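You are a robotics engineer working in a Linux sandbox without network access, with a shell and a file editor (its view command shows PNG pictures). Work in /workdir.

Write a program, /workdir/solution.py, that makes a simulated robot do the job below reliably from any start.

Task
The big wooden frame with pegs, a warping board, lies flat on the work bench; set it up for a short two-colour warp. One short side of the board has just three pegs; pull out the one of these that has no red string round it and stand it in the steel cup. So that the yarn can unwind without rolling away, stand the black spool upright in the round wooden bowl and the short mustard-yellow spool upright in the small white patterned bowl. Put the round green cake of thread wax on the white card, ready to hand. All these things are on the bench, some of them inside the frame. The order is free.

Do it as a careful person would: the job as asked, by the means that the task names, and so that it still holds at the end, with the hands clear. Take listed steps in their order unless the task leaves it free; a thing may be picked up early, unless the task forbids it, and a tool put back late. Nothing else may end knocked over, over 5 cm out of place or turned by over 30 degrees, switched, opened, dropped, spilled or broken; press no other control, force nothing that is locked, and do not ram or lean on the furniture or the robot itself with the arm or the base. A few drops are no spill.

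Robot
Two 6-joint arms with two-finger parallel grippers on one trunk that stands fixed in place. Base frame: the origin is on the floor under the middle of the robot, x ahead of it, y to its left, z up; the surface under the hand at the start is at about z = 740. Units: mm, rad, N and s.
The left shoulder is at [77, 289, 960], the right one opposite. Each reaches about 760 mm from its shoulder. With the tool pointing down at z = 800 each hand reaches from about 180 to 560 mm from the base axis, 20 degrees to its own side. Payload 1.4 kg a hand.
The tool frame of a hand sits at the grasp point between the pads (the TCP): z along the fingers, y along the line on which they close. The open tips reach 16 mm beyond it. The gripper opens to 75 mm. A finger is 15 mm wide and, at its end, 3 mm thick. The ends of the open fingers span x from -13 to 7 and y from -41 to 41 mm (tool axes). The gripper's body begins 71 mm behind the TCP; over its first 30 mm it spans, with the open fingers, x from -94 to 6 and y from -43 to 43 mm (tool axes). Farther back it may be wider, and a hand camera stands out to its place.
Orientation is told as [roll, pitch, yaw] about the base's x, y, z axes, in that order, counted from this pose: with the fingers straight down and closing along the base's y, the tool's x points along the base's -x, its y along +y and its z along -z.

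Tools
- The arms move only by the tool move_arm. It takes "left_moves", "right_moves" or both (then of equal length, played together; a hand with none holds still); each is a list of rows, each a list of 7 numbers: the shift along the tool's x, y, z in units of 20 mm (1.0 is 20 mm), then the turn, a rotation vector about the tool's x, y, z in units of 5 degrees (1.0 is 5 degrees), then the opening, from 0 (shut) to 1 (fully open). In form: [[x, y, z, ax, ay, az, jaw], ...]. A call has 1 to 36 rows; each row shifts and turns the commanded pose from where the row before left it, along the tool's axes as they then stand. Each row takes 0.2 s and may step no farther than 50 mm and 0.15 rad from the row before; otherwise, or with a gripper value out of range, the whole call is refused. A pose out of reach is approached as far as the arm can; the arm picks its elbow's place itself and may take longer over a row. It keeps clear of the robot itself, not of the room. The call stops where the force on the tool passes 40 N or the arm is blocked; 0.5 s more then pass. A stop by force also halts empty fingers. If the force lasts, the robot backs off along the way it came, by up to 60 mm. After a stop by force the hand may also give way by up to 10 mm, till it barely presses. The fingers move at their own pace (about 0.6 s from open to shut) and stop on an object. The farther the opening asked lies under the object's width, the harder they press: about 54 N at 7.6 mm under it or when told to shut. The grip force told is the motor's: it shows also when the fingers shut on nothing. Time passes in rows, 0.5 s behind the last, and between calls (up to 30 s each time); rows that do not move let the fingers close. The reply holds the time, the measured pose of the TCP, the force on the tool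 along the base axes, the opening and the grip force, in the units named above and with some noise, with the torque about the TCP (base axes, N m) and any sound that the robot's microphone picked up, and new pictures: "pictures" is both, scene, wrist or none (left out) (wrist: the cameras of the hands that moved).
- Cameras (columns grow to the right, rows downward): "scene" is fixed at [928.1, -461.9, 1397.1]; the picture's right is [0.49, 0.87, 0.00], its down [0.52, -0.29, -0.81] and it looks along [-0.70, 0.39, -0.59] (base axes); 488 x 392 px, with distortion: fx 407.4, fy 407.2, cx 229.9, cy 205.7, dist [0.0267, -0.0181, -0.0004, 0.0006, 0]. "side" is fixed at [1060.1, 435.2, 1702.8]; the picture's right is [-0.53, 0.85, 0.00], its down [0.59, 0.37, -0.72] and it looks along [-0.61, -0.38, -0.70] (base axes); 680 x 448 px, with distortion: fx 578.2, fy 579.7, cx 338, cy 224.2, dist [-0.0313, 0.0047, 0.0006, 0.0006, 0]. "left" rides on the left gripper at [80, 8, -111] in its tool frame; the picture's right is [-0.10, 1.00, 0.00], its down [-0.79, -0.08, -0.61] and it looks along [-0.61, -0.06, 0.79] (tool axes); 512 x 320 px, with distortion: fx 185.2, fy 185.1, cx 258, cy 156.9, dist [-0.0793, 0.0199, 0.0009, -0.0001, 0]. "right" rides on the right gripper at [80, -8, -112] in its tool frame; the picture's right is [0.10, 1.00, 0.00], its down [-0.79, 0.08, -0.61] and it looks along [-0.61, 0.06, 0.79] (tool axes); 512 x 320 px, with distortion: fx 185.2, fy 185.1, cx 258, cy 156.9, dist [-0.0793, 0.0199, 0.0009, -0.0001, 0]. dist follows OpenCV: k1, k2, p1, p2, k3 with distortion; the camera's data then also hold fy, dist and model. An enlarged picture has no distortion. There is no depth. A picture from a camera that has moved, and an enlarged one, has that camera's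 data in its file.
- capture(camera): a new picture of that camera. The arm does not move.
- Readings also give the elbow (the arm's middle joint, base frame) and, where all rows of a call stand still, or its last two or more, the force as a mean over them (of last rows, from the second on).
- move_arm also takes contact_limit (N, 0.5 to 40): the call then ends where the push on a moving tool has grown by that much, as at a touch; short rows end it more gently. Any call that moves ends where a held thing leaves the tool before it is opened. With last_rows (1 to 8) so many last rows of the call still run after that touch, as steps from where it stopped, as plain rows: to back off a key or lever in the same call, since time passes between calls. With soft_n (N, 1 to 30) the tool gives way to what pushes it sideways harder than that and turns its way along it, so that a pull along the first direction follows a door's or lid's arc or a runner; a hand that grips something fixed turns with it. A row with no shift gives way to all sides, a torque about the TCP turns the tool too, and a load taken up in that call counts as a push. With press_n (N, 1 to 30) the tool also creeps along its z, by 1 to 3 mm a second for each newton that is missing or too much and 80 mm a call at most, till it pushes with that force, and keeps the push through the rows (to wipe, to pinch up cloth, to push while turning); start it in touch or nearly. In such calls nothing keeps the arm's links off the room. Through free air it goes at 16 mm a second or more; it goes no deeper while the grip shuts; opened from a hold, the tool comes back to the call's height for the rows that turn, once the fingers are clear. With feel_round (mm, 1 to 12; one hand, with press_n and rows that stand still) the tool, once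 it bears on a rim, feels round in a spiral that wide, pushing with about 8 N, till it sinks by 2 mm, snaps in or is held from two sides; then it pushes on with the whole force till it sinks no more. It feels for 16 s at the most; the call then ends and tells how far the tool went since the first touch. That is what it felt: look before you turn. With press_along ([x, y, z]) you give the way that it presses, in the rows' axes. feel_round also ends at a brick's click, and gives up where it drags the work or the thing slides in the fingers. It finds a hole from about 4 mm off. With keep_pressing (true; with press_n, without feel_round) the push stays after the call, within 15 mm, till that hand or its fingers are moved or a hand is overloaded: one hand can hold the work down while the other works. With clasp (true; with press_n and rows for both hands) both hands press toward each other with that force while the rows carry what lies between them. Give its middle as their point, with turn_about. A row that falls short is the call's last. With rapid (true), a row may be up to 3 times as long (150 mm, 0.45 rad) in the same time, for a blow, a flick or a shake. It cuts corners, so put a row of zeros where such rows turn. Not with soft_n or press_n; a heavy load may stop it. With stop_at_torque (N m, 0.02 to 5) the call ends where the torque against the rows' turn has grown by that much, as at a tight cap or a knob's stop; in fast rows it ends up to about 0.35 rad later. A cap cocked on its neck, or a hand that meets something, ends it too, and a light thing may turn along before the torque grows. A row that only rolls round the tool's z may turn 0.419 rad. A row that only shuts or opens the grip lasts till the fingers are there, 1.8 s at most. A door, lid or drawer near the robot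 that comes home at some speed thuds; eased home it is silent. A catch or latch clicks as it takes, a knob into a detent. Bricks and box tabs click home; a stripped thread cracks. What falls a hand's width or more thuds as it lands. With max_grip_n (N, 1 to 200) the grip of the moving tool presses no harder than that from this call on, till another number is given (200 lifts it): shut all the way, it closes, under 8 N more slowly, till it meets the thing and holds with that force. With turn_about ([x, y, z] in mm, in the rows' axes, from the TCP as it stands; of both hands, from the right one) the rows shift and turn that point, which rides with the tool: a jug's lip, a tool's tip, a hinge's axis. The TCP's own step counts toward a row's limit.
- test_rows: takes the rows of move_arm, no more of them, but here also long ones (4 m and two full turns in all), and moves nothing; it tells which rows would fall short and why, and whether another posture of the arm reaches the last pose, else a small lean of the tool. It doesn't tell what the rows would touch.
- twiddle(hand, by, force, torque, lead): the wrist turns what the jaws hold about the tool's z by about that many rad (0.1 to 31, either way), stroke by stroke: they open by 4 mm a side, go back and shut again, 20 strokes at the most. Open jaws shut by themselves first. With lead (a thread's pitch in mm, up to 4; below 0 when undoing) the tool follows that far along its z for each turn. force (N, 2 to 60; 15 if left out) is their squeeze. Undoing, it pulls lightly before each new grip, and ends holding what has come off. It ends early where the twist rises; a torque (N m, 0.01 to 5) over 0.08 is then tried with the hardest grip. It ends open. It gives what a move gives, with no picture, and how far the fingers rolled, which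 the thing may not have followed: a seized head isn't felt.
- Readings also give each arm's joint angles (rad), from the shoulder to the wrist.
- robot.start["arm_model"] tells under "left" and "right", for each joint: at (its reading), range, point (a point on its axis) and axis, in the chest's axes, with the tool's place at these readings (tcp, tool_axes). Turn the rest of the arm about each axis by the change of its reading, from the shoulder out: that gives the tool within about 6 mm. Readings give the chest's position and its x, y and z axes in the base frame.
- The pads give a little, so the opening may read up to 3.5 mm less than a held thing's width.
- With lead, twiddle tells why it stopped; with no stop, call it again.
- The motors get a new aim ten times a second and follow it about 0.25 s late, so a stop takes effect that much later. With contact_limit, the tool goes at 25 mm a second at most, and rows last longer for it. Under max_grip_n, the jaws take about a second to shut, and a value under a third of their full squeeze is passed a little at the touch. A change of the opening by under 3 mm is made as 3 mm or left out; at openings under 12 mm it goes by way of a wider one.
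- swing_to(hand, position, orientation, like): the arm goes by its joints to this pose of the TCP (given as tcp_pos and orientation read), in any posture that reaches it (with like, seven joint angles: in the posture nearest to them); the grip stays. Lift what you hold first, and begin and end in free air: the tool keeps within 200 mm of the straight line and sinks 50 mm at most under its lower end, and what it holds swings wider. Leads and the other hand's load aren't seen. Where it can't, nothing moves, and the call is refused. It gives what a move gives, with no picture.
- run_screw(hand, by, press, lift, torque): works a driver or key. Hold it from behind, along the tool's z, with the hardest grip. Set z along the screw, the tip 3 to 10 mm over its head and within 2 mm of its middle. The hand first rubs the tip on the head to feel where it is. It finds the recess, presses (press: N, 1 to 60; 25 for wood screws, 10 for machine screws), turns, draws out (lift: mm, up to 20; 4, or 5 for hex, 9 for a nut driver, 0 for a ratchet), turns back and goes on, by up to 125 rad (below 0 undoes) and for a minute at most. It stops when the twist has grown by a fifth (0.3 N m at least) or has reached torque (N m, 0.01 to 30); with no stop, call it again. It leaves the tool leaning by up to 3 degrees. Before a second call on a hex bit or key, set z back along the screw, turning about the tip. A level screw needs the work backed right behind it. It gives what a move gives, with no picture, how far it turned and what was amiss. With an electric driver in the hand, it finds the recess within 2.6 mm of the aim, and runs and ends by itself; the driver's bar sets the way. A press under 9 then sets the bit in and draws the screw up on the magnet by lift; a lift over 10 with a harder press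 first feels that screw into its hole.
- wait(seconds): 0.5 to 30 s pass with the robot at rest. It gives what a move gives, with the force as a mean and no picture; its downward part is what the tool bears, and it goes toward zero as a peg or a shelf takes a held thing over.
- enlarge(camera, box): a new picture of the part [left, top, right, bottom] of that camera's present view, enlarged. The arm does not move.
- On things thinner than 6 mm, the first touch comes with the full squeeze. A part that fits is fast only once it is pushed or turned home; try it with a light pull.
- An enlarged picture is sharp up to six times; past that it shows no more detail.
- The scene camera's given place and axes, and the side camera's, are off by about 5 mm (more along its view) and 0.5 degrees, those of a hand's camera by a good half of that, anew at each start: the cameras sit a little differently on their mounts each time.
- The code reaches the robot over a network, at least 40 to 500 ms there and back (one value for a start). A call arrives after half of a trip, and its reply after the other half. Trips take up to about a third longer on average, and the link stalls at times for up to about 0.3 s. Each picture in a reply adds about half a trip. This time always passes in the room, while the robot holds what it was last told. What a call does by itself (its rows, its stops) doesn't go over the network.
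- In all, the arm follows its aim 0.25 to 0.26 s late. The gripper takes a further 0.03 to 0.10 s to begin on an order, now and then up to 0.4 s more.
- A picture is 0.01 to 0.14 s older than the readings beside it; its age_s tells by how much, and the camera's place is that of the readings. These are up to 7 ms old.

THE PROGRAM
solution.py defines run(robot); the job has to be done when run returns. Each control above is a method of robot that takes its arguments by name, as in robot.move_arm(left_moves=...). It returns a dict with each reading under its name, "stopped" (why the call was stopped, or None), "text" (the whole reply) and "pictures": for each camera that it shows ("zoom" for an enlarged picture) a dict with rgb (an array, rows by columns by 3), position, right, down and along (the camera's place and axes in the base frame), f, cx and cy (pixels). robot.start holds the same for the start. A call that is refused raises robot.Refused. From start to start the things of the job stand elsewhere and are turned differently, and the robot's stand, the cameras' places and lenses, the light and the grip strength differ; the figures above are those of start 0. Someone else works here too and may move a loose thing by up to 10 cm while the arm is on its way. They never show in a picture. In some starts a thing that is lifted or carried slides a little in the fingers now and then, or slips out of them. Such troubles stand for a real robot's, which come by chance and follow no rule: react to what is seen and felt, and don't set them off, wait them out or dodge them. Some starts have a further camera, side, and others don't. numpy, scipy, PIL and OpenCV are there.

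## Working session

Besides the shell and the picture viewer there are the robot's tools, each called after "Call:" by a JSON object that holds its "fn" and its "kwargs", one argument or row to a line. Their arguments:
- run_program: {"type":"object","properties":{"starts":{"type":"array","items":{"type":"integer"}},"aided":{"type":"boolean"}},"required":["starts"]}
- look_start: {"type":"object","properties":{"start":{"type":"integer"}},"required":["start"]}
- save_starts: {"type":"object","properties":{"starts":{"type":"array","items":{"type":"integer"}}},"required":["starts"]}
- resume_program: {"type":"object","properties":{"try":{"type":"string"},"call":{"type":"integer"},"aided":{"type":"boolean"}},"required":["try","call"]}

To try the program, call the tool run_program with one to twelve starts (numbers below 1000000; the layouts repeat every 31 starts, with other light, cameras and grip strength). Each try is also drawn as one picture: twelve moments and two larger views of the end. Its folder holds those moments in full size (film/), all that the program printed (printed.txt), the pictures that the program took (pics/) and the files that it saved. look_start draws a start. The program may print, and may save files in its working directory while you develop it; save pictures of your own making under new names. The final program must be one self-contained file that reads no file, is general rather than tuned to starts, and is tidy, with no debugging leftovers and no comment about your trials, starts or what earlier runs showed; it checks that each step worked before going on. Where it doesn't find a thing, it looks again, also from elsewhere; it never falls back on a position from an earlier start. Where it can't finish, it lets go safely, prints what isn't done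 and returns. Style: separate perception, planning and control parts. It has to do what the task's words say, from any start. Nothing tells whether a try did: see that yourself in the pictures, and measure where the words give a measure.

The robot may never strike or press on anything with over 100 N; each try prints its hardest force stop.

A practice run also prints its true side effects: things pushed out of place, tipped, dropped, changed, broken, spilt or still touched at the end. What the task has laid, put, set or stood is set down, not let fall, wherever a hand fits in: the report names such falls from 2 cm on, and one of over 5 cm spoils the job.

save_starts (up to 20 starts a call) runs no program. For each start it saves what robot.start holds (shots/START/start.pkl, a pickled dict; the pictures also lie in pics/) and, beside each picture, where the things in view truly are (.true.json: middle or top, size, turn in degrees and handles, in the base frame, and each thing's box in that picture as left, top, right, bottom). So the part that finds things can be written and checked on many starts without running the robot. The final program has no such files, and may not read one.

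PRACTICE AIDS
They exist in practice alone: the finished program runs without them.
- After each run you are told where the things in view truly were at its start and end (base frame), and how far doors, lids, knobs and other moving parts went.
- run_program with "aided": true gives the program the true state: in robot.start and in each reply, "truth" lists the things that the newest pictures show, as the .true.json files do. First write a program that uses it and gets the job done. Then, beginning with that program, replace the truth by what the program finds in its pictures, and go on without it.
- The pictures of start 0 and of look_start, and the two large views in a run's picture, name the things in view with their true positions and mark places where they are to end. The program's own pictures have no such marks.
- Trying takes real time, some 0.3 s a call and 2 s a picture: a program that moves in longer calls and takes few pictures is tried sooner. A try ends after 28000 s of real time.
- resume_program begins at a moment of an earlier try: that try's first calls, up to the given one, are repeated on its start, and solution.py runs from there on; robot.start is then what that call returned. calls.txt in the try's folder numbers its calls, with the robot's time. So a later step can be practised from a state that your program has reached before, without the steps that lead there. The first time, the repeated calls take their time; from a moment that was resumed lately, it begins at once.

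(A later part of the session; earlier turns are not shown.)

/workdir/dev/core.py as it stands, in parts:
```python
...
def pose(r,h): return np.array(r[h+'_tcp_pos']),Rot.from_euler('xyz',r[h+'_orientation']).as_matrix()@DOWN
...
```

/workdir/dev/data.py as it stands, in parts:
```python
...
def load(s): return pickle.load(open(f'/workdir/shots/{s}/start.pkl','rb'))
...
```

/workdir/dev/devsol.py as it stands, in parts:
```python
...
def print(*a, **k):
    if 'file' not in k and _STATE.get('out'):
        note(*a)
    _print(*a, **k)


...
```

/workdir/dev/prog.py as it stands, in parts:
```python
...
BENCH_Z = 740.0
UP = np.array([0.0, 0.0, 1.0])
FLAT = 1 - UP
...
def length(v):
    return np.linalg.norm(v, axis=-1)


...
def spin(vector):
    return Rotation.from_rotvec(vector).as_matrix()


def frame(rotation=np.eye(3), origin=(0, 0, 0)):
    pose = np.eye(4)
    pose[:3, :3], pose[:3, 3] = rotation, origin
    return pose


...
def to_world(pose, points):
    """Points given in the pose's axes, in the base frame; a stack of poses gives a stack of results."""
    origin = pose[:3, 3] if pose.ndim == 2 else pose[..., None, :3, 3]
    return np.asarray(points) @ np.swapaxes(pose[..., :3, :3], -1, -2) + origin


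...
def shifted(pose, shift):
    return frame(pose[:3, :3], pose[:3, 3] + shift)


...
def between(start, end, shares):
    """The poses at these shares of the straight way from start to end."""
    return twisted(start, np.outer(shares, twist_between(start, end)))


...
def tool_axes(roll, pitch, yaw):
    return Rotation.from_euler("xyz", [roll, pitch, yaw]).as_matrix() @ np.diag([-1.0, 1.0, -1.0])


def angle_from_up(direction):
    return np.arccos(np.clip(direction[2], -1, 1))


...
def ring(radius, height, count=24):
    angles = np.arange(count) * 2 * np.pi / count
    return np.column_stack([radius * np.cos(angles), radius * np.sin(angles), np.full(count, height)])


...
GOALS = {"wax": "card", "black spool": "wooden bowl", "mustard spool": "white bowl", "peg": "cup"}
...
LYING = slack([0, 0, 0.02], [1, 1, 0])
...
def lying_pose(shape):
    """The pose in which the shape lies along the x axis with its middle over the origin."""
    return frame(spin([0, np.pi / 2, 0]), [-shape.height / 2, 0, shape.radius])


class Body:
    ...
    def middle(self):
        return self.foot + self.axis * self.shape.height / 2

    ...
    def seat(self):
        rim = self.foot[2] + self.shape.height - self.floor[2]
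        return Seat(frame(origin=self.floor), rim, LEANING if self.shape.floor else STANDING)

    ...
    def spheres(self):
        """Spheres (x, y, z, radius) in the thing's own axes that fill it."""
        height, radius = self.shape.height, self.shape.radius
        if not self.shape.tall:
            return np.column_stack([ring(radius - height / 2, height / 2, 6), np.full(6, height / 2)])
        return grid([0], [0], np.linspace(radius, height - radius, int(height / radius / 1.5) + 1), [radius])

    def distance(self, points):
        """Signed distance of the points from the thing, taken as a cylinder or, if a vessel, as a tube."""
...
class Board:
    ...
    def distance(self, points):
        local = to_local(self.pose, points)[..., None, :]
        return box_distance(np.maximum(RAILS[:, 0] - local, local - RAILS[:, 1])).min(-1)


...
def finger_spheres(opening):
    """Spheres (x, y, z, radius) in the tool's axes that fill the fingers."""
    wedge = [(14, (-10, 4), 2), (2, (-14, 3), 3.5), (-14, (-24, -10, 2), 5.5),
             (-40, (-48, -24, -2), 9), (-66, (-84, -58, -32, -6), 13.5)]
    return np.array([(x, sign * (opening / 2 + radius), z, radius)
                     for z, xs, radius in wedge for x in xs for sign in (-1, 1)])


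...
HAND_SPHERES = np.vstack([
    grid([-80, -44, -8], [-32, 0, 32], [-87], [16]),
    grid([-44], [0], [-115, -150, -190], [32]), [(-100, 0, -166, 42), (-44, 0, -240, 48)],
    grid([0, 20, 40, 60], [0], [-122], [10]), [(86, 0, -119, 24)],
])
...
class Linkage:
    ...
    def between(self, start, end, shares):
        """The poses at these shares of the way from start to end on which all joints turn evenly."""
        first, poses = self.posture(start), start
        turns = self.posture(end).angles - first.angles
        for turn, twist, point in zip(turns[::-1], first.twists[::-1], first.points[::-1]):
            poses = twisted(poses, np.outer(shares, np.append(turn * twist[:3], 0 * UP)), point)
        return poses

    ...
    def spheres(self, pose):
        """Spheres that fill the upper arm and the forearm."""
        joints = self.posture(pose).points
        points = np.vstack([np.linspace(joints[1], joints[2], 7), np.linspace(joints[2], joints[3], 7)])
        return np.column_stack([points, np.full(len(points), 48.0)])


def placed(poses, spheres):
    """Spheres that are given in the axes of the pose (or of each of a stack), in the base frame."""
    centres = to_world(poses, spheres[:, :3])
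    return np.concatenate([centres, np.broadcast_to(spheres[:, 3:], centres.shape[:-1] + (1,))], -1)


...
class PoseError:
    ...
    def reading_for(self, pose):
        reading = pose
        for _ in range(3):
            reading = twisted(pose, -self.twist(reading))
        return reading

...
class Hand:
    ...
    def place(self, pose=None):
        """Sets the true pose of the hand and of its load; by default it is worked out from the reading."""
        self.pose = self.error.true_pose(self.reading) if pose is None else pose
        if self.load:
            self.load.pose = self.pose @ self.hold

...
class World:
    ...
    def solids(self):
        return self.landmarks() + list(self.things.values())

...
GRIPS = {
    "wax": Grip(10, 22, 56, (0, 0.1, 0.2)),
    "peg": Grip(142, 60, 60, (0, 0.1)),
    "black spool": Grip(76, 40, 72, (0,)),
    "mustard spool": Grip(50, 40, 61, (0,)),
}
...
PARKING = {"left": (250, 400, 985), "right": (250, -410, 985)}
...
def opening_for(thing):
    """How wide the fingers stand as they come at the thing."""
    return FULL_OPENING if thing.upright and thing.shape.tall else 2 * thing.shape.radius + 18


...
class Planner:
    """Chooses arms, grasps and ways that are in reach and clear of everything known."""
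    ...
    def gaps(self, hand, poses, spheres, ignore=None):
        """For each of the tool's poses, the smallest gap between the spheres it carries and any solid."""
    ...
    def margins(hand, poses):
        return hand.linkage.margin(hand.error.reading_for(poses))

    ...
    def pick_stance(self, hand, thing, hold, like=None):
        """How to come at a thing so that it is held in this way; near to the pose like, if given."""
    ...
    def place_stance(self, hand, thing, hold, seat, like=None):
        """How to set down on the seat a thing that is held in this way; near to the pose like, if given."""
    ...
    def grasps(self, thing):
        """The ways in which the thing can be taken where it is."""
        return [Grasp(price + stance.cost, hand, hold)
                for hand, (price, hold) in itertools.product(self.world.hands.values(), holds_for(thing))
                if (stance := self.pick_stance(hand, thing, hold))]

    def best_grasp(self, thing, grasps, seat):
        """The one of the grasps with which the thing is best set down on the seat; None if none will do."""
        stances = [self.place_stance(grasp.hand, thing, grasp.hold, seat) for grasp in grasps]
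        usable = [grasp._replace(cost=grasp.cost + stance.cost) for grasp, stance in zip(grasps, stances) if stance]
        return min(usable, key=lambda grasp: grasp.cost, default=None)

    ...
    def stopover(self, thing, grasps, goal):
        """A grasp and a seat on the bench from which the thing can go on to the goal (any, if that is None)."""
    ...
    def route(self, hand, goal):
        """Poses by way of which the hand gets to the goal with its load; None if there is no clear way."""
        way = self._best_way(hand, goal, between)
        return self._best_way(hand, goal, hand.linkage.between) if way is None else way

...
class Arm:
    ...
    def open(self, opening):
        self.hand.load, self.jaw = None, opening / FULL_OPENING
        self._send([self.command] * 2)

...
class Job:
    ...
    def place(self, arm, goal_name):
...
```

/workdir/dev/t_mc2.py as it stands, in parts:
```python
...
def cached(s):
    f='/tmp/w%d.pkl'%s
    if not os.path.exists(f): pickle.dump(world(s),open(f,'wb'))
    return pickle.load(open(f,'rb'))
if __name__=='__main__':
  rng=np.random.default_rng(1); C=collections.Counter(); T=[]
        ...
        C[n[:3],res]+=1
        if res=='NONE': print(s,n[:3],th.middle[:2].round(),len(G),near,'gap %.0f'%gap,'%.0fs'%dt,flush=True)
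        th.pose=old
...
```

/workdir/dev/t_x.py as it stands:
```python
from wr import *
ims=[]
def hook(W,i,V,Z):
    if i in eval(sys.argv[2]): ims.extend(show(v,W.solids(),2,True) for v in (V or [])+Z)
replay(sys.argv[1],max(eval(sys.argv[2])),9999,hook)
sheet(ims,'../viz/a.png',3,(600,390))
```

Call:
{"fn": "run_program", "kwargs": {
  "starts": [15,2,10,6,4,9],
  "aided": true
}}

```text
start 15: the program ran to its end; ended at 296 s after 226 calls; force stops 0; side effects: none; picture: runs/024_start15/film.png
truly, at the start (base frame, mm): idle peg middle [480.0, -194.0, 863.0], turned -90.0 degrees; steel cup top [460.0, 50.0, 744.0], turned -90.0 degrees; yarn spool middle [470.0, 210.0, 797.0], turned -90.0 degrees; wooden bowl top [600.0, 140.0, 747.0], turned -90.0 degrees; yarn spool middle [324.0, -408.0, 779.0], turned -60.0 degrees; patterned bowl top [477.0, -416.0, 744.0], turned 64.0 degrees; wax cake middle [520.0, -50.0, 748.0], turned -90.0 degrees; warp card middle [610.0, 20.0, 740.0], turned -86.0 degrees; steel cup middle [460.0, 50.0, 798.0], turned -90.0 degrees; patterned bowl middle [477.0, -416.0, 768.0], turned 64.0 degrees; tool drawer middle [486.0, -268.0, 626.0], slid to 0.0 (shut 0.0, open 300.0); end peg middle [687.0, -195.0, 866.0], turned -90.0 degrees; wooden bowl middle [600.0, 140.0, 770.0], turned -90.0 degrees; old warp slip middle [615.0, -125.0, 740.0], its own corners [[583.0, -59.0, 740.0], [572.0, -185.0, 740.0], [647.0, -192.0, 740.0], [658.0, -65.0, 740.0]], 100% lying open; pencil middle [650.0, -215.0, 744.0], turned -2.0 degrees; warping board middle [615.0, 245.0, 776.0], turned -90.0 degrees
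truly, at the end (base frame, mm): idle peg middle [464.0, 52.0, 832.0], turned -66.0 degrees; steel cup top [460.0, 50.0, 744.0], turned -90.0 degrees; yarn spool middle [601.0, 139.0, 803.0], turned -90.0 degrees; wooden bowl top [600.0, 140.0, 747.0], turned -90.0 degrees; yarn spool middle [478.0, -415.0, 782.0], turned -55.0 degrees; patterned bowl top [477.0, -416.0, 744.0], turned 64.0 degrees; wax cake middle [615.0, 23.0, 749.0], turned -104.0 degrees; warp card middle [612.0, 21.0, 740.0], turned -86.0 degrees; patterned bowl middle [477.0, -416.0, 768.0], turned 64.0 degrees; idle peg middle [412.0, 693.0, 840.0], turned -90.0 degrees; idle peg middle [481.0, 693.0, 841.0], turned -90.0 degrees; start ring middle [578.0, 387.0, 743.0], turned -90.0 degrees; shuttle drawer middle [486.0, 407.0, 626.0], slid to 0.0 (shut 0.0, open 300.0); tool drawer middle [486.0, -268.0, 626.0], slid to 0.0 (shut 0.0, open 300.0)
truly, parts that move: tool drawer slides from 0 (shut) to 300 (open) mm: 0 at the start, 0 to 0 on the way, 0 at the end; shuttle drawer slides from 0 (shut) to 300 (open) mm: 0 at the start, 0 to 0 on the way, 0 at the end; zero key slides from 0 (shut) to 4 (open) mm: -0 at the start, -0 to -0 on the way, -0 at the end; count key slides from 0 (shut) to 4 (open) mm: -0 at the start, -0 to -0 on the way, -0 at the end
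Setback: the card calls for a new grasp.
Setback: the mustard spool is not where it was.
undone [] cpu 48 calls 226 wax [3. 2.] t0 bla [ 1. -1.] t0 mus [1. 1.] t0 peg [4. 2.] t0

start 2: the program ran to its end; ended at 277 s after 190 calls; force stops 0; side effects: none; picture: runs/024_start2/film.png
truly, at the start (base frame, mm): idle peg middle [430.0, -144.0, 863.0], turned -90.0 degrees; steel cup top [410.0, 100.0, 744.0], turned -90.0 degrees; yarn spool middle [420.0, 260.0, 797.0], turned -90.0 degrees; wooden bowl top [550.0, 190.0, 747.0], turned -90.0 degrees; yarn spool middle [283.0, -323.0, 779.0], turned 94.0 degrees; patterned bowl top [461.0, -311.0, 744.0], turned -173.0 degrees; wax cake middle [470.0, 0.0, 748.0], turned -90.0 degrees; warp card middle [560.0, 70.0, 740.0], turned -86.0 degrees; steel cup middle [410.0, 100.0, 798.0], turned -90.0 degrees; wooden bowl middle [550.0, 190.0, 770.0], turned -90.0 degrees; patterned bowl middle [461.0, -311.0, 768.0], turned -173.0 degrees; warping board middle [565.0, 295.0, 776.0], turned -90.0 degrees; old warp slip middle [565.0, -75.0, 740.0], its own corners [[533.0, -9.0, 740.0], [522.0, -135.0, 740.0], [597.0, -142.0, 740.0], [608.0, -15.0, 740.0]], 100% lying open; spare peg middle [615.0, 293.0, 753.0], turned -90.0 degrees; zero key middle [612.0, -501.0, 775.0], slid to -0.0 (shut 0.0, open 4.0); spare peg middle [615.0, 323.0, 753.0], turned -90.0 degrees
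truly, at the end (base frame, mm): idle peg middle [415.0, 98.0, 832.0], turned -66.0 degrees; steel cup top [410.0, 100.0, 744.0], turned -90.0 degrees; yarn spool middle [550.0, 188.0, 803.0], turned -97.0 degrees; wooden bowl top [550.0, 190.0, 747.0], turned -90.0 degrees; yarn spool middle [461.0, -310.0, 782.0], turned 94.0 degrees; patterned bowl top [461.0, -311.0, 744.0], turned -173.0 degrees; wax cake middle [560.0, 70.0, 749.0], turned -111.0 degrees; warp card middle [560.0, 70.0, 740.0], turned -86.0 degrees; patterned bowl middle [461.0, -311.0, 768.0], turned -173.0 degrees; start ring middle [528.0, 437.0, 743.0], turned -90.0 degrees; steel cup middle [410.0, 100.0, 798.0], turned -90.0 degrees; warping board middle [564.0, 295.0, 776.0], turned -90.0 degrees; zero key middle [612.0, -501.0, 775.0], slid to -0.0 (shut 0.0, open 4.0); wooden bowl middle [550.0, 190.0, 770.0], turned -90.0 degrees; end counter middle [600.0, -520.0, 757.0], turned -90.0 degrees; count key middle [612.0, -535.0, 775.0], slid to -0.0 (shut 0.0, open 4.0)
truly, parts that move: zero key slides from 0 (shut) to 4 (open) mm: -0 at the start, -0 to -0 on the way, -0 at the end; shuttle drawer slides from 0 (shut) to 300 (open) mm: 0 at the start, 0 to 0 on the way, 0 at the end; tool drawer slides from 0 (shut) to 300 (open) mm: 0 at the start, 0 to 0 on the way, 0 at the end; count key slides from 0 (shut) to 4 (open) mm: -0 at the start, -0 to -0 on the way, -0 at the end
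Setback: there is no clear way.
undone [] cpu 60 calls 190 wax [0. 0.] t0 bla [ 0. -2.] t0 mus [0. 1.] t0 peg [ 5. -2.] t0

start 10: the program ran to its end; ended at 344 s after 229 calls; force stops 0; side effects: none; picture: runs/024_start10/film.png
truly, at the start (base frame, mm): idle peg middle [380.0, -144.0, 863.0], turned -90.0 degrees; steel cup top [360.0, 100.0, 744.0], turned -90.0 degrees; yarn spool middle [370.0, 260.0, 797.0], turned -90.0 degrees; wooden bowl top [500.0, 190.0, 747.0], turned -90.0 degrees; yarn spool middle [272.0, -310.0, 779.0], turned -71.0 degrees; patterned bowl top [395.0, -310.0, 744.0], turned 22.0 degrees; wax cake middle [420.0, 0.0, 748.0], turned -90.0 degrees; warp card middle [510.0, 70.0, 740.0], turned -86.0 degrees; steel cup middle [360.0, 100.0, 798.0], turned -90.0 degrees; patterned bowl middle [395.0, -310.0, 768.0], turned 22.0 degrees; wooden bowl middle [500.0, 190.0, 770.0], turned -90.0 degrees; warping board middle [515.0, 295.0, 776.0], turned -90.0 degrees; zero key middle [562.0, -501.0, 775.0], slid to -0.0 (shut 0.0, open 4.0); end counter middle [550.0, -520.0, 757.0], turned -90.0 degrees; count key middle [562.0, -535.0, 775.0], slid to -0.0 (shut 0.0, open 4.0); spare peg middle [565.0, 293.0, 753.0], turned -90.0 degrees
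truly, at the end (base frame, mm): idle peg middle [361.0, 100.0, 832.0], turned -73.0 degrees; steel cup top [360.0, 100.0, 744.0], turned -90.0 degrees; yarn spool middle [502.0, 187.0, 803.0], turned -98.0 degrees; wooden bowl top [500.0, 190.0, 747.0], turned -90.0 degrees; yarn spool middle [397.0, -309.0, 782.0], turned -71.0 degrees; patterned bowl top [395.0, -310.0, 744.0], turned 22.0 degrees; wax cake middle [509.0, 66.0, 749.0], turned -82.0 degrees; warp card middle [510.0, 70.0, 740.0], turned -86.0 degrees; patterned bowl middle [395.0, -310.0, 768.0], turned 22.0 degrees; start ring middle [478.0, 437.0, 743.0], turned -90.0 degrees; warping board middle [514.0, 295.0, 776.0], turned -90.0 degrees; steel cup middle [360.0, 100.0, 798.0], turned -90.0 degrees; idle peg middle [312.0, 743.0, 840.0], turned -90.0 degrees; wooden bowl middle [500.0, 190.0, 770.0], turned -90.0 degrees; zero key middle [562.0, -501.0, 775.0], slid to -0.0 (shut 0.0, open 4.0); spare peg middle [565.0, 353.0, 753.0], turned -90.0 degrees
truly, parts that move: zero key slides from 0 (shut) to 4 (open) mm: -0 at the start, -0 to -0 on the way, -0 at the end; count key slides from 0 (shut) to 4 (open) mm: -0 at the start, -0 to -0 on the way, -0 at the end; tool drawer slides from 0 (shut) to 300 (open) mm: 0 at the start, 0 to 0 on the way, 0 at the end
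Setback: the wax is not where it was.
undone [] cpu 63 calls 229 wax [-1. -4.] t0 bla [ 2. -3.] t0 mus [2. 1.] t0 peg [1. 0.] t0

start 6: the program ran to its end; ended at 250 s after 180 calls; force stops 0; side effects: none; picture: runs/024_start6/film.png
truly, at the start (base frame, mm): idle peg middle [430.0, -194.0, 863.0], turned -90.0 degrees; steel cup top [410.0, 50.0, 744.0], turned -90.0 degrees; yarn spool middle [420.0, 210.0, 797.0], turned -90.0 degrees; wooden bowl top [550.0, 140.0, 747.0], turned -90.0 degrees; yarn spool middle [317.0, -373.0, 779.0], turned -126.0 degrees; patterned bowl top [421.0, -403.0, 744.0], turned 3.0 degrees; wax cake middle [470.0, -50.0, 748.0], turned -90.0 degrees; warp card middle [560.0, 20.0, 740.0], turned -86.0 degrees; steel cup middle [410.0, 50.0, 798.0], turned -90.0 degrees; patterned bowl middle [421.0, -403.0, 768.0], turned 3.0 degrees; wooden bowl middle [550.0, 140.0, 770.0], turned -90.0 degrees; warping board middle [565.0, 245.0, 776.0], turned -90.0 degrees; zero key middle [612.0, -551.0, 775.0], slid to -0.0 (shut 0.0, open 4.0); end counter middle [600.0, -570.0, 757.0], turned -90.0 degrees; old warp slip middle [565.0, -125.0, 740.0], its own corners [[533.0, -59.0, 740.0], [522.0, -185.0, 740.0], [597.0, -192.0, 740.0], [608.0, -65.0, 740.0]], 100% lying open; count key middle [612.0, -585.0, 775.0], slid to -0.0 (shut 0.0, open 4.0)
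truly, at the end (base frame, mm): idle peg middle [410.0, 53.0, 832.0], turned -59.0 degrees; steel cup top [410.0, 50.0, 744.0], turned -90.0 degrees; yarn spool middle [551.0, 138.0, 803.0], turned -90.0 degrees; wooden bowl top [550.0, 140.0, 747.0], turned -90.0 degrees; yarn spool middle [421.0, -403.0, 782.0], turned -42.0 degrees; patterned bowl top [421.0, -403.0, 744.0], turned 4.0 degrees; wax cake middle [564.0, 23.0, 749.0], turned -97.0 degrees; warp card middle [561.0, 21.0, 740.0], turned -86.0 degrees; patterned bowl middle [421.0, -403.0, 768.0], turned 4.0 degrees; idle peg middle [362.0, 693.0, 840.0], turned -90.0 degrees; start ring middle [528.0, 387.0, 743.0], turned -90.0 degrees; idle peg middle [431.0, 693.0, 841.0], turned -90.0 degrees; warping board middle [564.0, 245.0, 776.0], turned -90.0 degrees; tool drawer middle [436.0, -268.0, 626.0], slid to 0.0 (shut 0.0, open 300.0); steel cup middle [410.0, 50.0, 798.0], turned -90.0 degrees; zero key middle [612.0, -551.0, 775.0], slid to -0.0 (shut 0.0, open 4.0)
truly, parts that move: zero key slides from 0 (shut) to 4 (open) mm: -0 at the start, -0 to -0 on the way, -0 at the end; count key slides from 0 (shut) to 4 (open) mm: -0 at the start, -0 to -0 on the way, -0 at the end; shuttle drawer slides from 0 (shut) to 300 (open) mm: 0 at the start, 0 to 0 on the way, 0 at the end; tool drawer slides from 0 (shut) to 300 (open) mm: 0 at the start, 0 to 0 on the way, 0 at the end
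Setback: there is no clear way.
undone [] cpu 43 calls 180 wax [3. 2.] t0 bla [ 1. -2.] t0 mus [0. 0.] t0 peg [0. 3.] t0

start 4: the program ran to its end; ended at 281 s after 182 calls; force stops 0; side effects: none; picture: runs/024_start4/film.png
truly, at the start (base frame, mm): idle peg middle [430.0, -144.0, 863.0], turned -90.0 degrees; steel cup top [410.0, 100.0, 744.0], turned -90.0 degrees; yarn spool middle [420.0, 260.0, 797.0], turned -90.0 degrees; wooden bowl top [550.0, 190.0, 747.0], turned -90.0 degrees; yarn spool middle [319.0, -303.0, 779.0], turned -91.0 degrees; patterned bowl top [428.0, -340.0, 744.0], turned 86.0 degrees; wax cake middle [470.0, 0.0, 748.0], turned -90.0 degrees; warp card middle [560.0, 70.0, 740.0], turned -86.0 degrees; steel cup middle [410.0, 100.0, 798.0], turned -90.0 degrees; patterned bowl middle [428.0, -340.0, 768.0], turned 86.0 degrees; wooden bowl middle [550.0, 190.0, 770.0], turned -90.0 degrees; zero key middle [612.0, -501.0, 775.0], slid to -0.0 (shut 0.0, open 4.0); end counter middle [600.0, -520.0, 757.0], turned -90.0 degrees; count key middle [612.0, -535.0, 775.0], slid to -0.0 (shut 0.0, open 4.0); old warp slip middle [565.0, -75.0, 740.0], its own corners [[533.0, -9.0, 740.0], [522.0, -135.0, 740.0], [597.0, -142.0, 740.0], [608.0, -15.0, 740.0]], 100% lying open; warping board middle [565.0, 295.0, 776.0], turned -90.0 degrees
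truly, at the end (base frame, mm): idle peg middle [414.0, 98.0, 832.0], turned -67.0 degrees; steel cup top [410.0, 100.0, 744.0], turned -90.0 degrees; yarn spool middle [552.0, 186.0, 803.0], turned -98.0 degrees; wooden bowl top [550.0, 190.0, 747.0], turned -90.0 degrees; yarn spool middle [429.0, -340.0, 782.0], turned -16.0 degrees; patterned bowl top [428.0, -340.0, 744.0], turned 86.0 degrees; wax cake middle [563.0, 67.0, 749.0], turned -113.0 degrees; warp card middle [559.0, 70.0, 740.0], turned -86.0 degrees; patterned bowl middle [428.0, -340.0, 768.0], turned 86.0 degrees; start ring middle [528.0, 437.0, 743.0], turned -90.0 degrees; idle peg middle [362.0, 743.0, 840.0], turned -90.0 degrees; warping board middle [564.0, 295.0, 776.0], turned -90.0 degrees; steel cup middle [410.0, 100.0, 798.0], turned -90.0 degrees; idle peg middle [431.0, 743.0, 841.0], turned -90.0 degrees; wooden bowl middle [550.0, 190.0, 770.0], turned -90.0 degrees; zero key middle [612.0, -501.0, 775.0], slid to -0.0 (shut 0.0, open 4.0)
truly, parts that move: zero key slides from 0 (shut) to 4 (open) mm: -0 at the start, -0 to -0 on the way, -0 at the end; count key slides from 0 (shut) to 4 (open) mm: -0 at the start, -0 to -0 on the way, -0 at the end; tool drawer slides from 0 (shut) to 300 (open) mm: 0 at the start, 0 to 0 on the way, 0 at the end
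undone [] cpu 86 calls 182 wax [ 4. -3.] t0 bla [ 2. -4.] t0 mus [1. 0.] t0 peg [ 4. -2.] t0

start 9: the program ran to its end; ended at 389 s after 279 calls; force stops 0; side effects: none; picture: runs/024_start9/film.png
truly, at the start (base frame, mm): idle peg middle [430.0, -194.0, 863.0], turned -90.0 degrees; steel cup top [410.0, 50.0, 744.0], turned -90.0 degrees; yarn spool middle [420.0, 210.0, 797.0], turned -90.0 degrees; wooden bowl top [550.0, 140.0, 747.0], turned -90.0 degrees; yarn spool middle [352.0, -370.0, 779.0], turned 47.0 degrees; patterned bowl top [457.0, -331.0, 744.0], turned -88.0 degrees; wax cake middle [470.0, -50.0, 748.0], turned -90.0 degrees; warp card middle [560.0, 20.0, 740.0], turned -86.0 degrees; steel cup middle [410.0, 50.0, 798.0], turned -90.0 degrees; patterned bowl middle [457.0, -331.0, 768.0], turned -88.0 degrees; wooden bowl middle [550.0, 140.0, 770.0], turned -90.0 degrees; warping board middle [565.0, 245.0, 776.0], turned -90.0 degrees; old warp slip middle [565.0, -125.0, 740.0], its own corners [[533.0, -59.0, 740.0], [522.0, -185.0, 740.0], [597.0, -192.0, 740.0], [608.0, -65.0, 740.0]], 100% lying open; zero key middle [612.0, -551.0, 775.0], slid to -0.0 (shut 0.0, open 4.0); end counter middle [600.0, -570.0, 757.0], turned -90.0 degrees; count key middle [612.0, -585.0, 775.0], slid to -0.0 (shut 0.0, open 4.0)
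truly, at the end (base frame, mm): idle peg middle [413.0, 52.0, 832.0], turned -60.0 degrees; steel cup top [410.0, 51.0, 744.0], turned -89.0 degrees; yarn spool middle [553.0, 135.0, 803.0], turned -87.0 degrees; wooden bowl top [550.0, 140.0, 747.0], turned -90.0 degrees; yarn spool middle [456.0, -331.0, 782.0], turned 52.0 degrees; patterned bowl top [457.0, -331.0, 744.0], turned -88.0 degrees; wax cake middle [573.0, 9.0, 749.0], turned -67.0 degrees; warp card middle [567.0, 15.0, 740.0], turned -88.0 degrees; patterned bowl middle [457.0, -331.0, 768.0], turned -88.0 degrees; start ring middle [528.0, 387.0, 743.0], turned -90.0 degrees; warping board middle [564.0, 245.0, 776.0], turned -90.0 degrees; tool drawer middle [436.0, -268.0, 626.0], slid to 0.0 (shut 0.0, open 300.0); steel cup middle [410.0, 51.0, 798.0], turned -89.0 degrees
truly, parts that move: zero key slides from 0 (shut) to 4 (open) mm: -0 at the start, -0 to -0 on the way, -0 at the end; count key slides from 0 (shut) to 4 (open) mm: -0 at the start, -0 to -0 on the way, -0 at the end; shuttle drawer slides from 0 (shut) to 300 (open) mm: 0 at the start, 0 to 0 on the way, 0 at the end; tool drawer slides from 0 (shut) to 300 (open) mm: 0 at the start, 0 to 0 on the way, 0 at the end
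Setback: the wax is not where it was.
Setback: the wax is not where it was.
Setback: the wax has no room.
Setback: it slipped out of the fingers.
undone [] cpu 83 calls 279 wax [ 6. -6.] t0 bla [ 3. -5.] t0 mus [-1.  0.] t0 peg [3. 1.] t0
```

```bash
cd /workdir/runs; for s in 15 2 6 10 4 9; do echo "== $s"; awk '/transfer \(.black/{exit} {print}' 024_start$s/trace.txt | grep "LAID\|LAY:\|Setback\|LOST\|closed\|travel\|STOP\|====\|touch" | sed 's/off \[.*//; s/{.name.*centre/centre/' | cut -c1-130; done
```

```text
== 15
[12 24s] travel left [250. 400. 985.] h0 t0 
[13 28s] travel right [489.1 -78.3 885. ] h45 t25 
[24 40s] closed 37.2
[25 43s] LAY: no stance wax
[25 43s] ==== transfer ('wax',)
[26 52s] travel right [500.1 -69.8 870. ] h-29 t25 
[38 65s] lowered touch [547.4 -96.1 739.8] 
[40 69s] Setback: the card calls for a new grasp.
[46 73s] ==== transfer ('wax',)
[48 77s] travel right [504.2 -71.3 885. ] h-30 t29 
[62 92s] closed 37.2
[64 98s] travel right [559.   -8.9 870. ] h29 t41 
[80 112s] lowered touch [612.6  22.8 743.6] 
== 2
[12 44s] travel left [250. 400. 985.] h0 t0 
[12 44s] Setback: there is no clear way.
[18 46s] ==== transfer ('wax',)
[20 52s] travel right [ 250. -410.  985.] h0 t0 
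[21 57s] travel left [434.3  19.4 885. ] h-22 t19 
[33 71s] closed 35.8
[35 76s] travel left [516.5 116.3 870. ] h-45 t24 
[51 89s] lowered touch [555.8  76.  743.9] 
== 6
[12 30s] travel left [250. 400. 985.] h0 t0 
[12 30s] Setback: there is no clear way.
[18 32s] ==== transfer ('wax',)
[20 41s] travel right [439.4 -70.  885. ] h37 t19 
[31 53s] closed 37.2
[33 58s] travel right [507.3  -7.4 870. ] h30 t31 
[50 72s] lowered touch [560.5  22.6 742.9] 
== 10
[12 38s] travel right [ 250. -410.  985.] h0 t0 
[13 46s] travel left [409.7  -7.3 885. ] h-142 t5 
[25 60s] closed 36.8
[27 68s] travel left [296.3  51.  870. ] h-45 t4 
[36 79s] lowered touch [330.2  17.  738. ] 
[42 90s] travel left [250. 400. 985.] h0 t0 
[46 90s] LAID wax axis [ 0.  0. 10.] at [329.6  17.7 740. ] centre': [330.0, 19.0, 748.0], 'size': [39.0, 39.0, 16.0], 'yaw': 7.0,
[46 90s] ==== transfer ('wax',)
[48 99s] travel left [393.6   4.9 885. ] h-14 t14 
[51 99s] Setback: the wax is not where it was.
[57 103s] ==== transfer ('wax',)
[59 109s] travel left [334.   11.8 885. ] h-37 t5 
[70 122s] closed 37.2
[72 130s] travel left [538.5 109.4 870. ] h-126 t5 
[88 143s] lowered touch [507.6  66.7 740.7] 
== 4
[9 0s] LAY: no plan wax
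[9 0s] ==== transfer ('wax',)
[11 49s] travel right [ 250. -410.  985.] h0 t0 
[12 52s] travel left [441.8   4.5 885. ] h-22 t19 
[24 66s] closed 37.3
[26 72s] travel left [523.3 102.  870. ] h-45 t25 
[46 91s] lowered touch [565.3  59.7 741.7] 
== 9
[7 19s] travel left [250. 400. 985.] h0 t0 
[8 23s] travel right [ 523.4 -251.3  935.9] h51 t30 
[26 50s] travel right [446.4 -83.8 885. ] h45 t24 
[36 62s] closed 37.2
[38 71s] travel right [484.5 -61.3 870. ] h112 t36 
[53 87s] lowered touch [464.2  -4.2 744.3] 
[59 101s] travel right [ 250. -410.  985.] h0 t0 
[63 101s] LAID wax axis [ 0.  0. 10.] at [462.1  -7.3 740. ] centre': [461.0, 0.0, 748.0], 'size': [39.0, 39.0, 16.0], 'yaw': -23.
[63 101s] ==== transfer ('wax',)
[65 109s] travel left [444.9 -42.5 885. ] h-22 t20 
[68 109s] Setback: the wax is not where it was.
[74 113s] ==== transfer ('wax',)
[76 128s] travel left [250. 400. 985.] h0 t0 
[77 133s] travel right [473.2 -31.1 885. ] h-75 t14 
[82 137s] Setback: the wax is not where it was.
[88 143s] ==== transfer ('wax',)
[90 152s] travel right [ 250. -410.  985.] h0 t0 
[91 157s] travel left [368.7 -35.6 885. ] h-14 t10 
[103 165s] Setback: the wax has no room.
[109 172s] ==== transfer ('wax',)
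[111 177s] travel left [368.9 -35.3 885. ] h-14 t10 
[130 196s] closed 34.2
[132 203s] travel left [525.   53.8 870. ] h-44 t21 
[151 220s] STOPPED stopped in row 2 (left hand): the held thing left the tool; the commanded pose is now the measured one
[151 220s] LOST wax [564.4  18.5 768.3] h-44 t24
[151 220s] Setback: it slipped out of the fingers.
[158 226s] ==== transfer ('wax',)
```

```bash
cd /workdir/dev; export OMP_NUM_THREADS=1; awk -F'[[ ]' '$2>=74 && $2<=158' ../runs/024_start9/trace.txt | cut -c1-170; cat rp.py; python t_x.py 024_start9 "[103,129,133,134]" >/dev/null
```

```text
[74 113s] look left,right,scene,side  cpu 0.6  sight bla,car,cup,mus,peg,wax,whi,woo | 
[74 113s] ==== transfer ('wax',)
[76 128s] travel left [250. 400. 985.] h0 t0 off [-0.5 -1.9 -1.1]
[77 133s] travel right [473.2 -31.1 885. ] h-75 t14 off [ 0.7 -3.1  3.6]
[78 133s] look right  cpu 0.1  sight car,cup,wax | 
[79 137s] settle [469.9 -19.8 801.4] h-75 t14 off [1.  0.2 1. ] [0.2 0.  0.1] lag [ 1.7 -3.   4.6]
[80 137s] look right  cpu 0.4  sight car | wax [80.  34.1  0.5] tilt 0/0
[82 137s] look right,scene,side  cpu 1.0  sight bla,car,cup,wax,woo | 
[82 137s] Setback: the wax is not where it was.
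[88 143s] look left,right,scene,side  cpu 0.6  sight bla,car,cup,wax,woo | 
[88 143s] ==== transfer ('wax',)
[90 152s] travel right [ 250. -410.  985.] h0 t0 off [-0.6  1.5  0.5]
[91 157s] travel left [368.7 -35.6 885. ] h-14 t10 off [-0.8  2.1  2.3]
[92 157s] look left  cpu 0.2  sight bla,cup,mus,whi,woo | 
[94 157s] look left,scene,side  cpu 0.4  sight bla,car,cup,mus,wax,whi,woo | 
[96 162s] settle [376.8 -37.4 802.9] h-15 t9 off [-0.5 -0.1 -1.3] [ 0.2  0.1 -0.2] lag [ 0.5 -2.1  6.5]
[97 162s] look left  cpu 0.2  sight cup | 
[99 162s] look left,scene,side  cpu 0.4  sight bla,car,cup,mus,peg,whi,woo | 
[101 165s] look left  cpu 0.2  sight  | 
[103 165s] look left,scene,side  cpu 0.4  sight bla,car,cup,mus,peg,whi,woo | 
[103 165s] Setback: the wax has no room.
[109 172s] look left,right,scene,side  cpu 0.7  sight bla,car,cup,mus,peg,wax,whi,woo | 
[109 172s] ==== transfer ('wax',)
[111 177s] travel left [368.9 -35.3 885. ] h-14 t10 off [ 1.2  2.  -4.4]
[112 177s] look left  cpu 0.2  sight bla,cup,mus,whi,woo | 
[114 177s] look left,scene,side  cpu 0.6  sight bla,car,cup,mus,wax,whi,woo | 
[116 183s] settle [376.8 -37.4 802.9] h-15 t9 off [-1.7  0.5 -3.3] [0.1 0.1 0. ] lag [ 0.2 -0.2  3.7]
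[117 183s] look left  cpu 0.2  sight cup | 
[119 183s] look left,scene,side  cpu 0.5  sight bla,car,cup,mus,peg,whi,woo | 
[121 186s] look left  cpu 0.2  sight  | 
[123 186s] look left,scene,side  cpu 0.5  sight bla,car,cup,mus,peg,whi,woo | 
[126 191s] lowered   off [-1.1  0.7  1.4] [ 0.4  0.3 -0.1] lag [ 0.4 -1.8  3.9]
[127 191s] look left  cpu 0.2  sight  | 
[129 191s] look left,scene,side  cpu 0.5  sight bla,car,cup,mus,peg,whi,woo | 
[130 196s] closed 34.2
[132 203s] travel left [525.   53.8 870. ] h-44 t21 off [-0.2 -1.4  5.4]
[133 203s] look left  cpu 0.2  sight car,cup,peg,woo | wax [-1.9  1.6  3.9] tilt 11/11
[135 203s] load support 1.00 hold [ 3.1 -0.9 23.6] tilt 8.9 open 32.6 wax [-2.4  1.   2.8] tilt 8/11
[137 208s] settle [561.2  19.1 801.9] h-44 t23 off [ 0.9  0.6 -0.5] [-0.3  0.2  0.2] lag [2.3 2.9 3.5]
[138 208s] look left  cpu 0.2  sight  | 
[140 208s] look left,scene,side  cpu 0.4  sight bla,car,mus,peg,whi,woo | 
[142 208s] load support 1.00 hold [ 2.5 -0.9 25.1] tilt 11.1 open 32.6 wax [-1.   1.4  1.5] tilt 11/14
[144 212s] look left  cpu 0.2  sight  | 
[146 212s] look left,scene,side  cpu 0.4  sight bla,car,mus,peg,whi,woo | 
[151 220s] STOPPED stopped in row 2 (left hand): the held thing left the tool; the commanded pose is now the measured one
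[151 220s] LOST wax [564.4  18.5 768.3] h-44 t24
[151 220s] Setback: it slipped out of the fingers.
[158 226s] look left,right,scene,side  cpu 1.6  sight bla,car,cup,mus,peg,wax,whi,woo | wax [-1.5  0.9  0.6] tilt 5/0
[158 226s] ==== transfer ('wax',)
[158 226s] ==== transfer ('black spool',)
import sys; sys.path.insert(0,'/workdir/dev')
import devsol as D
D._STATE['quiet']=True
r=D.Replay(sys.argv[1],int(sys.argv[2])); D.run(r); print(r.at)
```

View /workdir/viz/a.png

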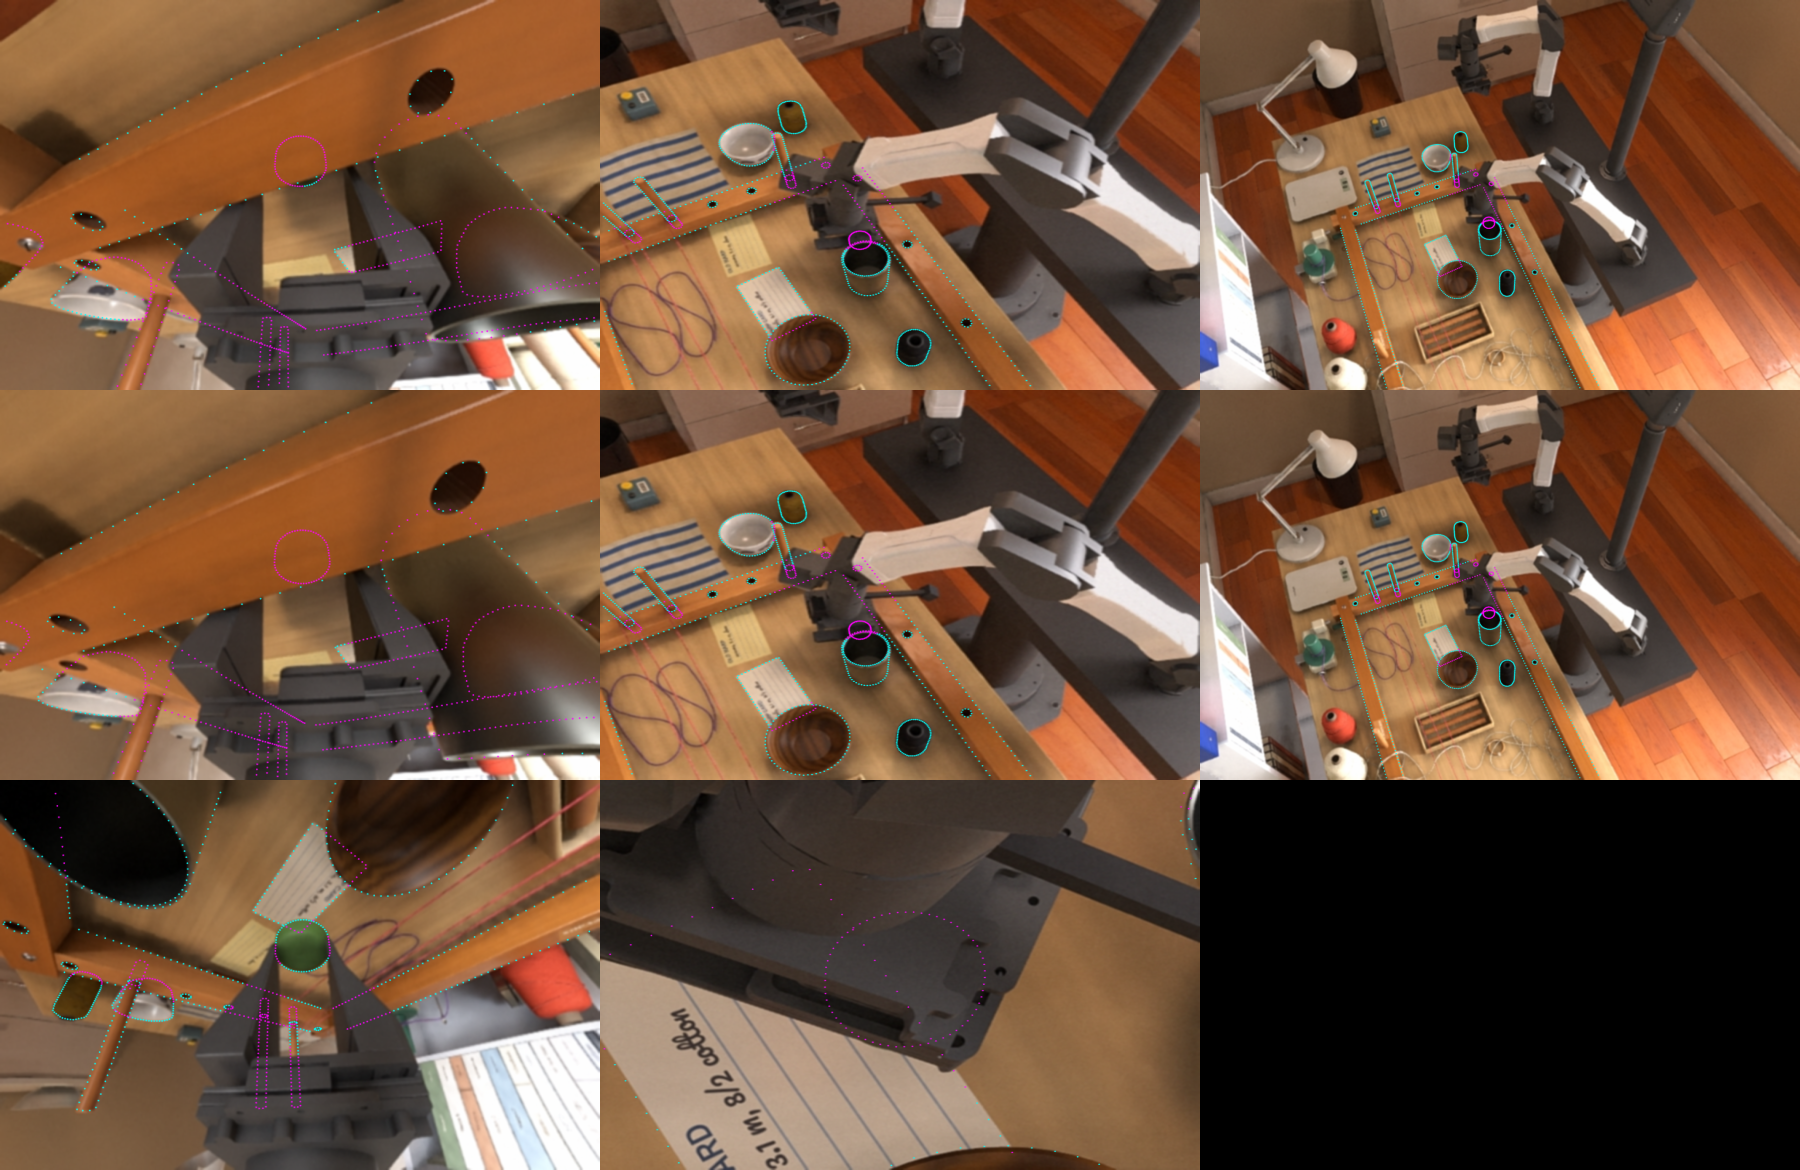

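```bash
cd /workdir/dev; export OMP_NUM_THREADS=1; cat > t_mc4.py <<'P'
"""Moved or toppled things: is there a plan, and are there routes for it?"""
from t_mc2 import *
def put(h,pose): h.reading=h.error.reading_for(pose); h.place()
def legs(W,PL,th,g,seat):
    h=g.hand; bad=[]; old=th.pose
    pick=PL.pick_stance(h,th,g.hold); place=PL.place_stance(h,th,g.hold,seat); park=frame(tool_axes(0,0,0),PARKING[h.side])
    def leg(name,a,b):
        put(h,a)
        if PL.route(h,b) is None: bad.append(name); FAIL.append(pickle.dumps((W,h.side,b)))
    h.opening=opening_for(th); leg('out',park,pick.far)
    h.load,h.hold,h.opening=th,g.hold,2*th.shape.radius; leg('carry',pick.away,place.far)
    h.load=None; th.pose=seat.pose; h.opening=GRIPS[th.name].release; leg('back',place.away,park)
    th.pose=old; put(h,park)
    return bad,pick,place
FAIL=[]
if __name__=='__main__':
  rng=np.random.default_rng(1); C=collections.Counter()
  for s in eval(sys.argv[1]):
    W=cached(s); W.first_views=W.first_views; PL=Planner(W); edge=W.board.pose[0,3]-100
    for n,mode in eval(sys.argv[2]):
        th=W.things[n]; old=th.pose,th.freedom; g=W.things[GOALS[n]]
        for _ in range(2000):
            a=rng.uniform(0,6.283); d=np.array([np.cos(a),np.sin(a),0]); p=old[0][:3,3]*FLAT+BENCH_Z*UP+d*rng.uniform(30,100)
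            if mode=='lie': th.pose=frame(spin((a+rng.normal(0,0.3))*UP),p+d*25)@lying_pose(th.shape); th.freedom=LYING
            else: th.pose=frame(origin=p)
            pts=to_world(th.pose,np.vstack([ring(th.shape.radius,h,24) for h in np.linspace(5,th.shape.height,4)]))
            gap,near=min((o.distance(pts).min(),o.name) for o in W.solids() if o is not th and o.name!='card')
            inside=any(length((o.foot-th.middle)*FLAT)<o.shape.radius for o in W.things.values() if o is not th and o.name not in('card','peg'))
            if pts[:,0].min()>edge+10 and 5<gap<(30 if mode=='tight' else 300) and not inside: break
        G=PL.grasps(th); r=PL.best_grasp(th,G,g.seat); seat=g.seat; res='direct'
        if not r:
            r=PL.stopover(th,G,g); res='stop' if r else 'NONE'
            if r: r,seat=r
        bad=[]
        if r:
            fv,W.first_views=W.first_views,[]; bad,pick,place=legs(W,PL,th,r,seat); W.first_views=fv
        C[n[:3],mode,res,bool(bad)]+=1
        d=lambda p:'h%d t%d'%(np.degrees(np.arctan2(-p[0,1],p[1,1])),np.degrees(angle_from_up(-p[:3,2])))
        if bad or not r: print(s,n[:3],mode,th.middle[:2].round(),near,'gap %.0f'%gap,res,bad,*([r.hand.side,d(pick.far),d(place.far)] if r else []),flush=True)
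        th.pose,th.freedom=old
  print(sorted(C.items())); pickle.dump(FAIL,open('/tmp/fail%s.pkl'%sys.argv[3],'wb'))
P
M="[('wax','tight')]*8+[('wax','any')]*2+[('mustard spool','lie')]*3+[('mustard spool','any'),('black spool','lie'),('black spool','any')]"; (timeout 570 python t_mc4.py "[0,1,2,3,4,15]" "$M" a > /tmp/a.txt 2>&1 &); timeout 570 python t_mc4.py "[5,6,7,8,9,10]" "$M" b; sleep 45; cat /tmp/a.txt
```

```text
7 wax tight [459.  66.] cup gap 5 stop ['back'] right h-75 t14 h-30 t3
7 mus lie [ 335. -226.] frame gap 9 NONE []
8 wax tight [376.  24.] frame gap 14 stop ['back'] right h-45 t9 h-30 t1
[(('bla', 'any', 'direct', False), 6), (('bla', 'lie', 'direct', False), 3), (('bla', 'lie', 'stop', False), 3), (('mus', 'any', 'direct', False), 6), (('mus', 'lie', 'NONE', False), 1), (('mus', 'lie', 'direct', False), 7), (('mus', 'lie', 'stop', False), 10), (('wax', 'any', 'direct', False), 12), (('wax', 'tight', 'direct', False), 44), (('wax', 'tight', 'stop', False), 2), (('wax', 'tight', 'stop', True), 2)]
2 wax tight [379.  30.] frame gap 17 stop ['back'] right h-45 t9 h-14 t4
3 wax tight [411.  29.] cup gap 17 stop ['back'] right h-59 t9 h-15 t9
4 wax tight [391.  27.] cup gap 14 stop ['back'] right h-52 t10 h-30 t4
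15 wax tight [441. -22.] cup gap 21 stop ['back'] right h-52 t4 h-22 t0
15 wax tight [473. -29.] cup gap 27 stop ['carry'] right h-67 t9 h135 t9
15 wax tight [529.  34.] cup gap 20 NONE []
[(('bla', 'any', 'direct', False), 6), (('bla', 'lie', 'direct', False), 5), (('bla', 'lie', 'stop', False), 1), (('mus', 'any', 'direct', False), 6), (('mus', 'lie', 'direct', False), 5), (('mus', 'lie', 'stop', False), 13), (('wax', 'any', 'direct', False), 12), (('wax', 'tight', 'NONE', False), 1), (('wax', 'tight', 'direct', False), 36), (('wax', 'tight', 'stop', False), 6), (('wax', 'tight', 'stop', True), 5)]
```

```bash
cd /workdir/dev; export OMP_NUM_THREADS=1; cat > t_mc5.py <<'P'
from t_mc2 import *
np.set_printoptions(precision=2,suppress=True,linewidth=200)
for blob in pickle.load(open('/tmp/faila.pkl','rb'))+pickle.load(open('/tmp/failb.pkl','rb')):
    W,side,goal=pickle.loads(blob); PL=Planner(W); h=W.hands[side]
    sp=np.vstack([HAND_SPHERES,finger_spheres(h.opening)]+([placed(h.hold,h.load.spheres())] if h.load else []))
    print(side,h.pose[:3,3].round(),goal[:3,3].round(),'ok' if PL.route(h,goal) is not None else 'FAIL')
    if len(sys.argv)>1:
        up=between(h.pose,shifted(h.pose,200*UP),np.linspace(0,1,6))
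        print('  up: m',PL.margins(h,up),'g',PL.gaps(h,up,sp).round())
        P=h.linkage.between(h.pose,goal,np.linspace(0,1,9)); print('  joint: m',PL.margins(h,P),'g',PL.gaps(h,P,sp).round())
P
python t_mc5.py v
```

```text
right [423. -33. 843.] [ 250. -410.  985.] FAIL
  up: m [ 0.25  0.1  -0.13 -0.31 -0.38 -0.44] g [37. 36. 45. 57. 71. 98.]
  joint: m [0.25 0.24 0.23 0.22 0.21 0.21 0.2  0.2  0.19] g [ 37.  -9.   5.  33.  91. 144. 145. 150. 126.]
right [398. -35. 840.] [ 250. -410.  985.] FAIL
  up: m [ 0.28  0.14 -0.02 -0.3  -0.42 -0.49] g [ 37.  36.  42.  58.  80. 103.]
  joint: m [0.28 0.27 0.26 0.25 0.24 0.23 0.22 0.22 0.21] g [ 37. -12.   7.  21.  80. 128. 139. 149. 126.]
right [422. -34. 843.] [ 250. -410.  985.] FAIL
  up: m [ 0.3   0.16 -0.02 -0.34 -0.4  -0.46] g [ 34.  34.  45.  64.  88. 111.]
  joint: m [0.3  0.29 0.27 0.26 0.24 0.22 0.2  0.19 0.17] g [ 34. -11.  14.  16.  76. 125. 138. 147. 126.]
right [449. -96. 843.] [ 250. -410.  985.] FAIL
  up: m [ 0.32  0.17 -0.01 -0.34 -0.4  -0.46] g [ 17.  16.  30.  53.  73. 100.]
  joint: m [0.32 0.29 0.27 0.24 0.22 0.19 0.17 0.15 0.13] g [ 17.  -8.   2.  21.  73. 118. 136. 145. 126.]
right [474. -31. 801.] [ 579. -161.  870.] FAIL
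  up: m [ 0.41  0.28  0.12 -0.09 -0.31 -0.37] g [ 13.  24.  30.  44.  68. 101.]
  joint: m [0.41 0.37 0.33 0.3  0.26 0.21 0.16 0.11 0.06] g [13. 41. 50. 36. 30. -6. 17. 27. 39.]
right [421. -34. 845.] [ 250. -410.  985.] FAIL
  up: m [ 0.32  0.17 -0.   -0.33 -0.4  -0.46] g [ 32.  31.  43.  63.  83. 108.]
  joint: m [0.32 0.3  0.28 0.26 0.24 0.22 0.2  0.19 0.17] g [ 32.  -8.  11.  20.  79. 133. 156. 147. 126.]
right [416. -31. 845.] [ 250. -410.  985.] FAIL
  up: m [ 0.26  0.11 -0.1  -0.35 -0.41 -0.47] g [ 31.  31.  44.  65.  83. 108.]
  joint: m [0.26 0.24 0.21 0.19 0.17 0.15 0.13 0.12 0.1 ] g [ 31. -12.  10.  20.  79. 126. 136. 145. 126.]
```

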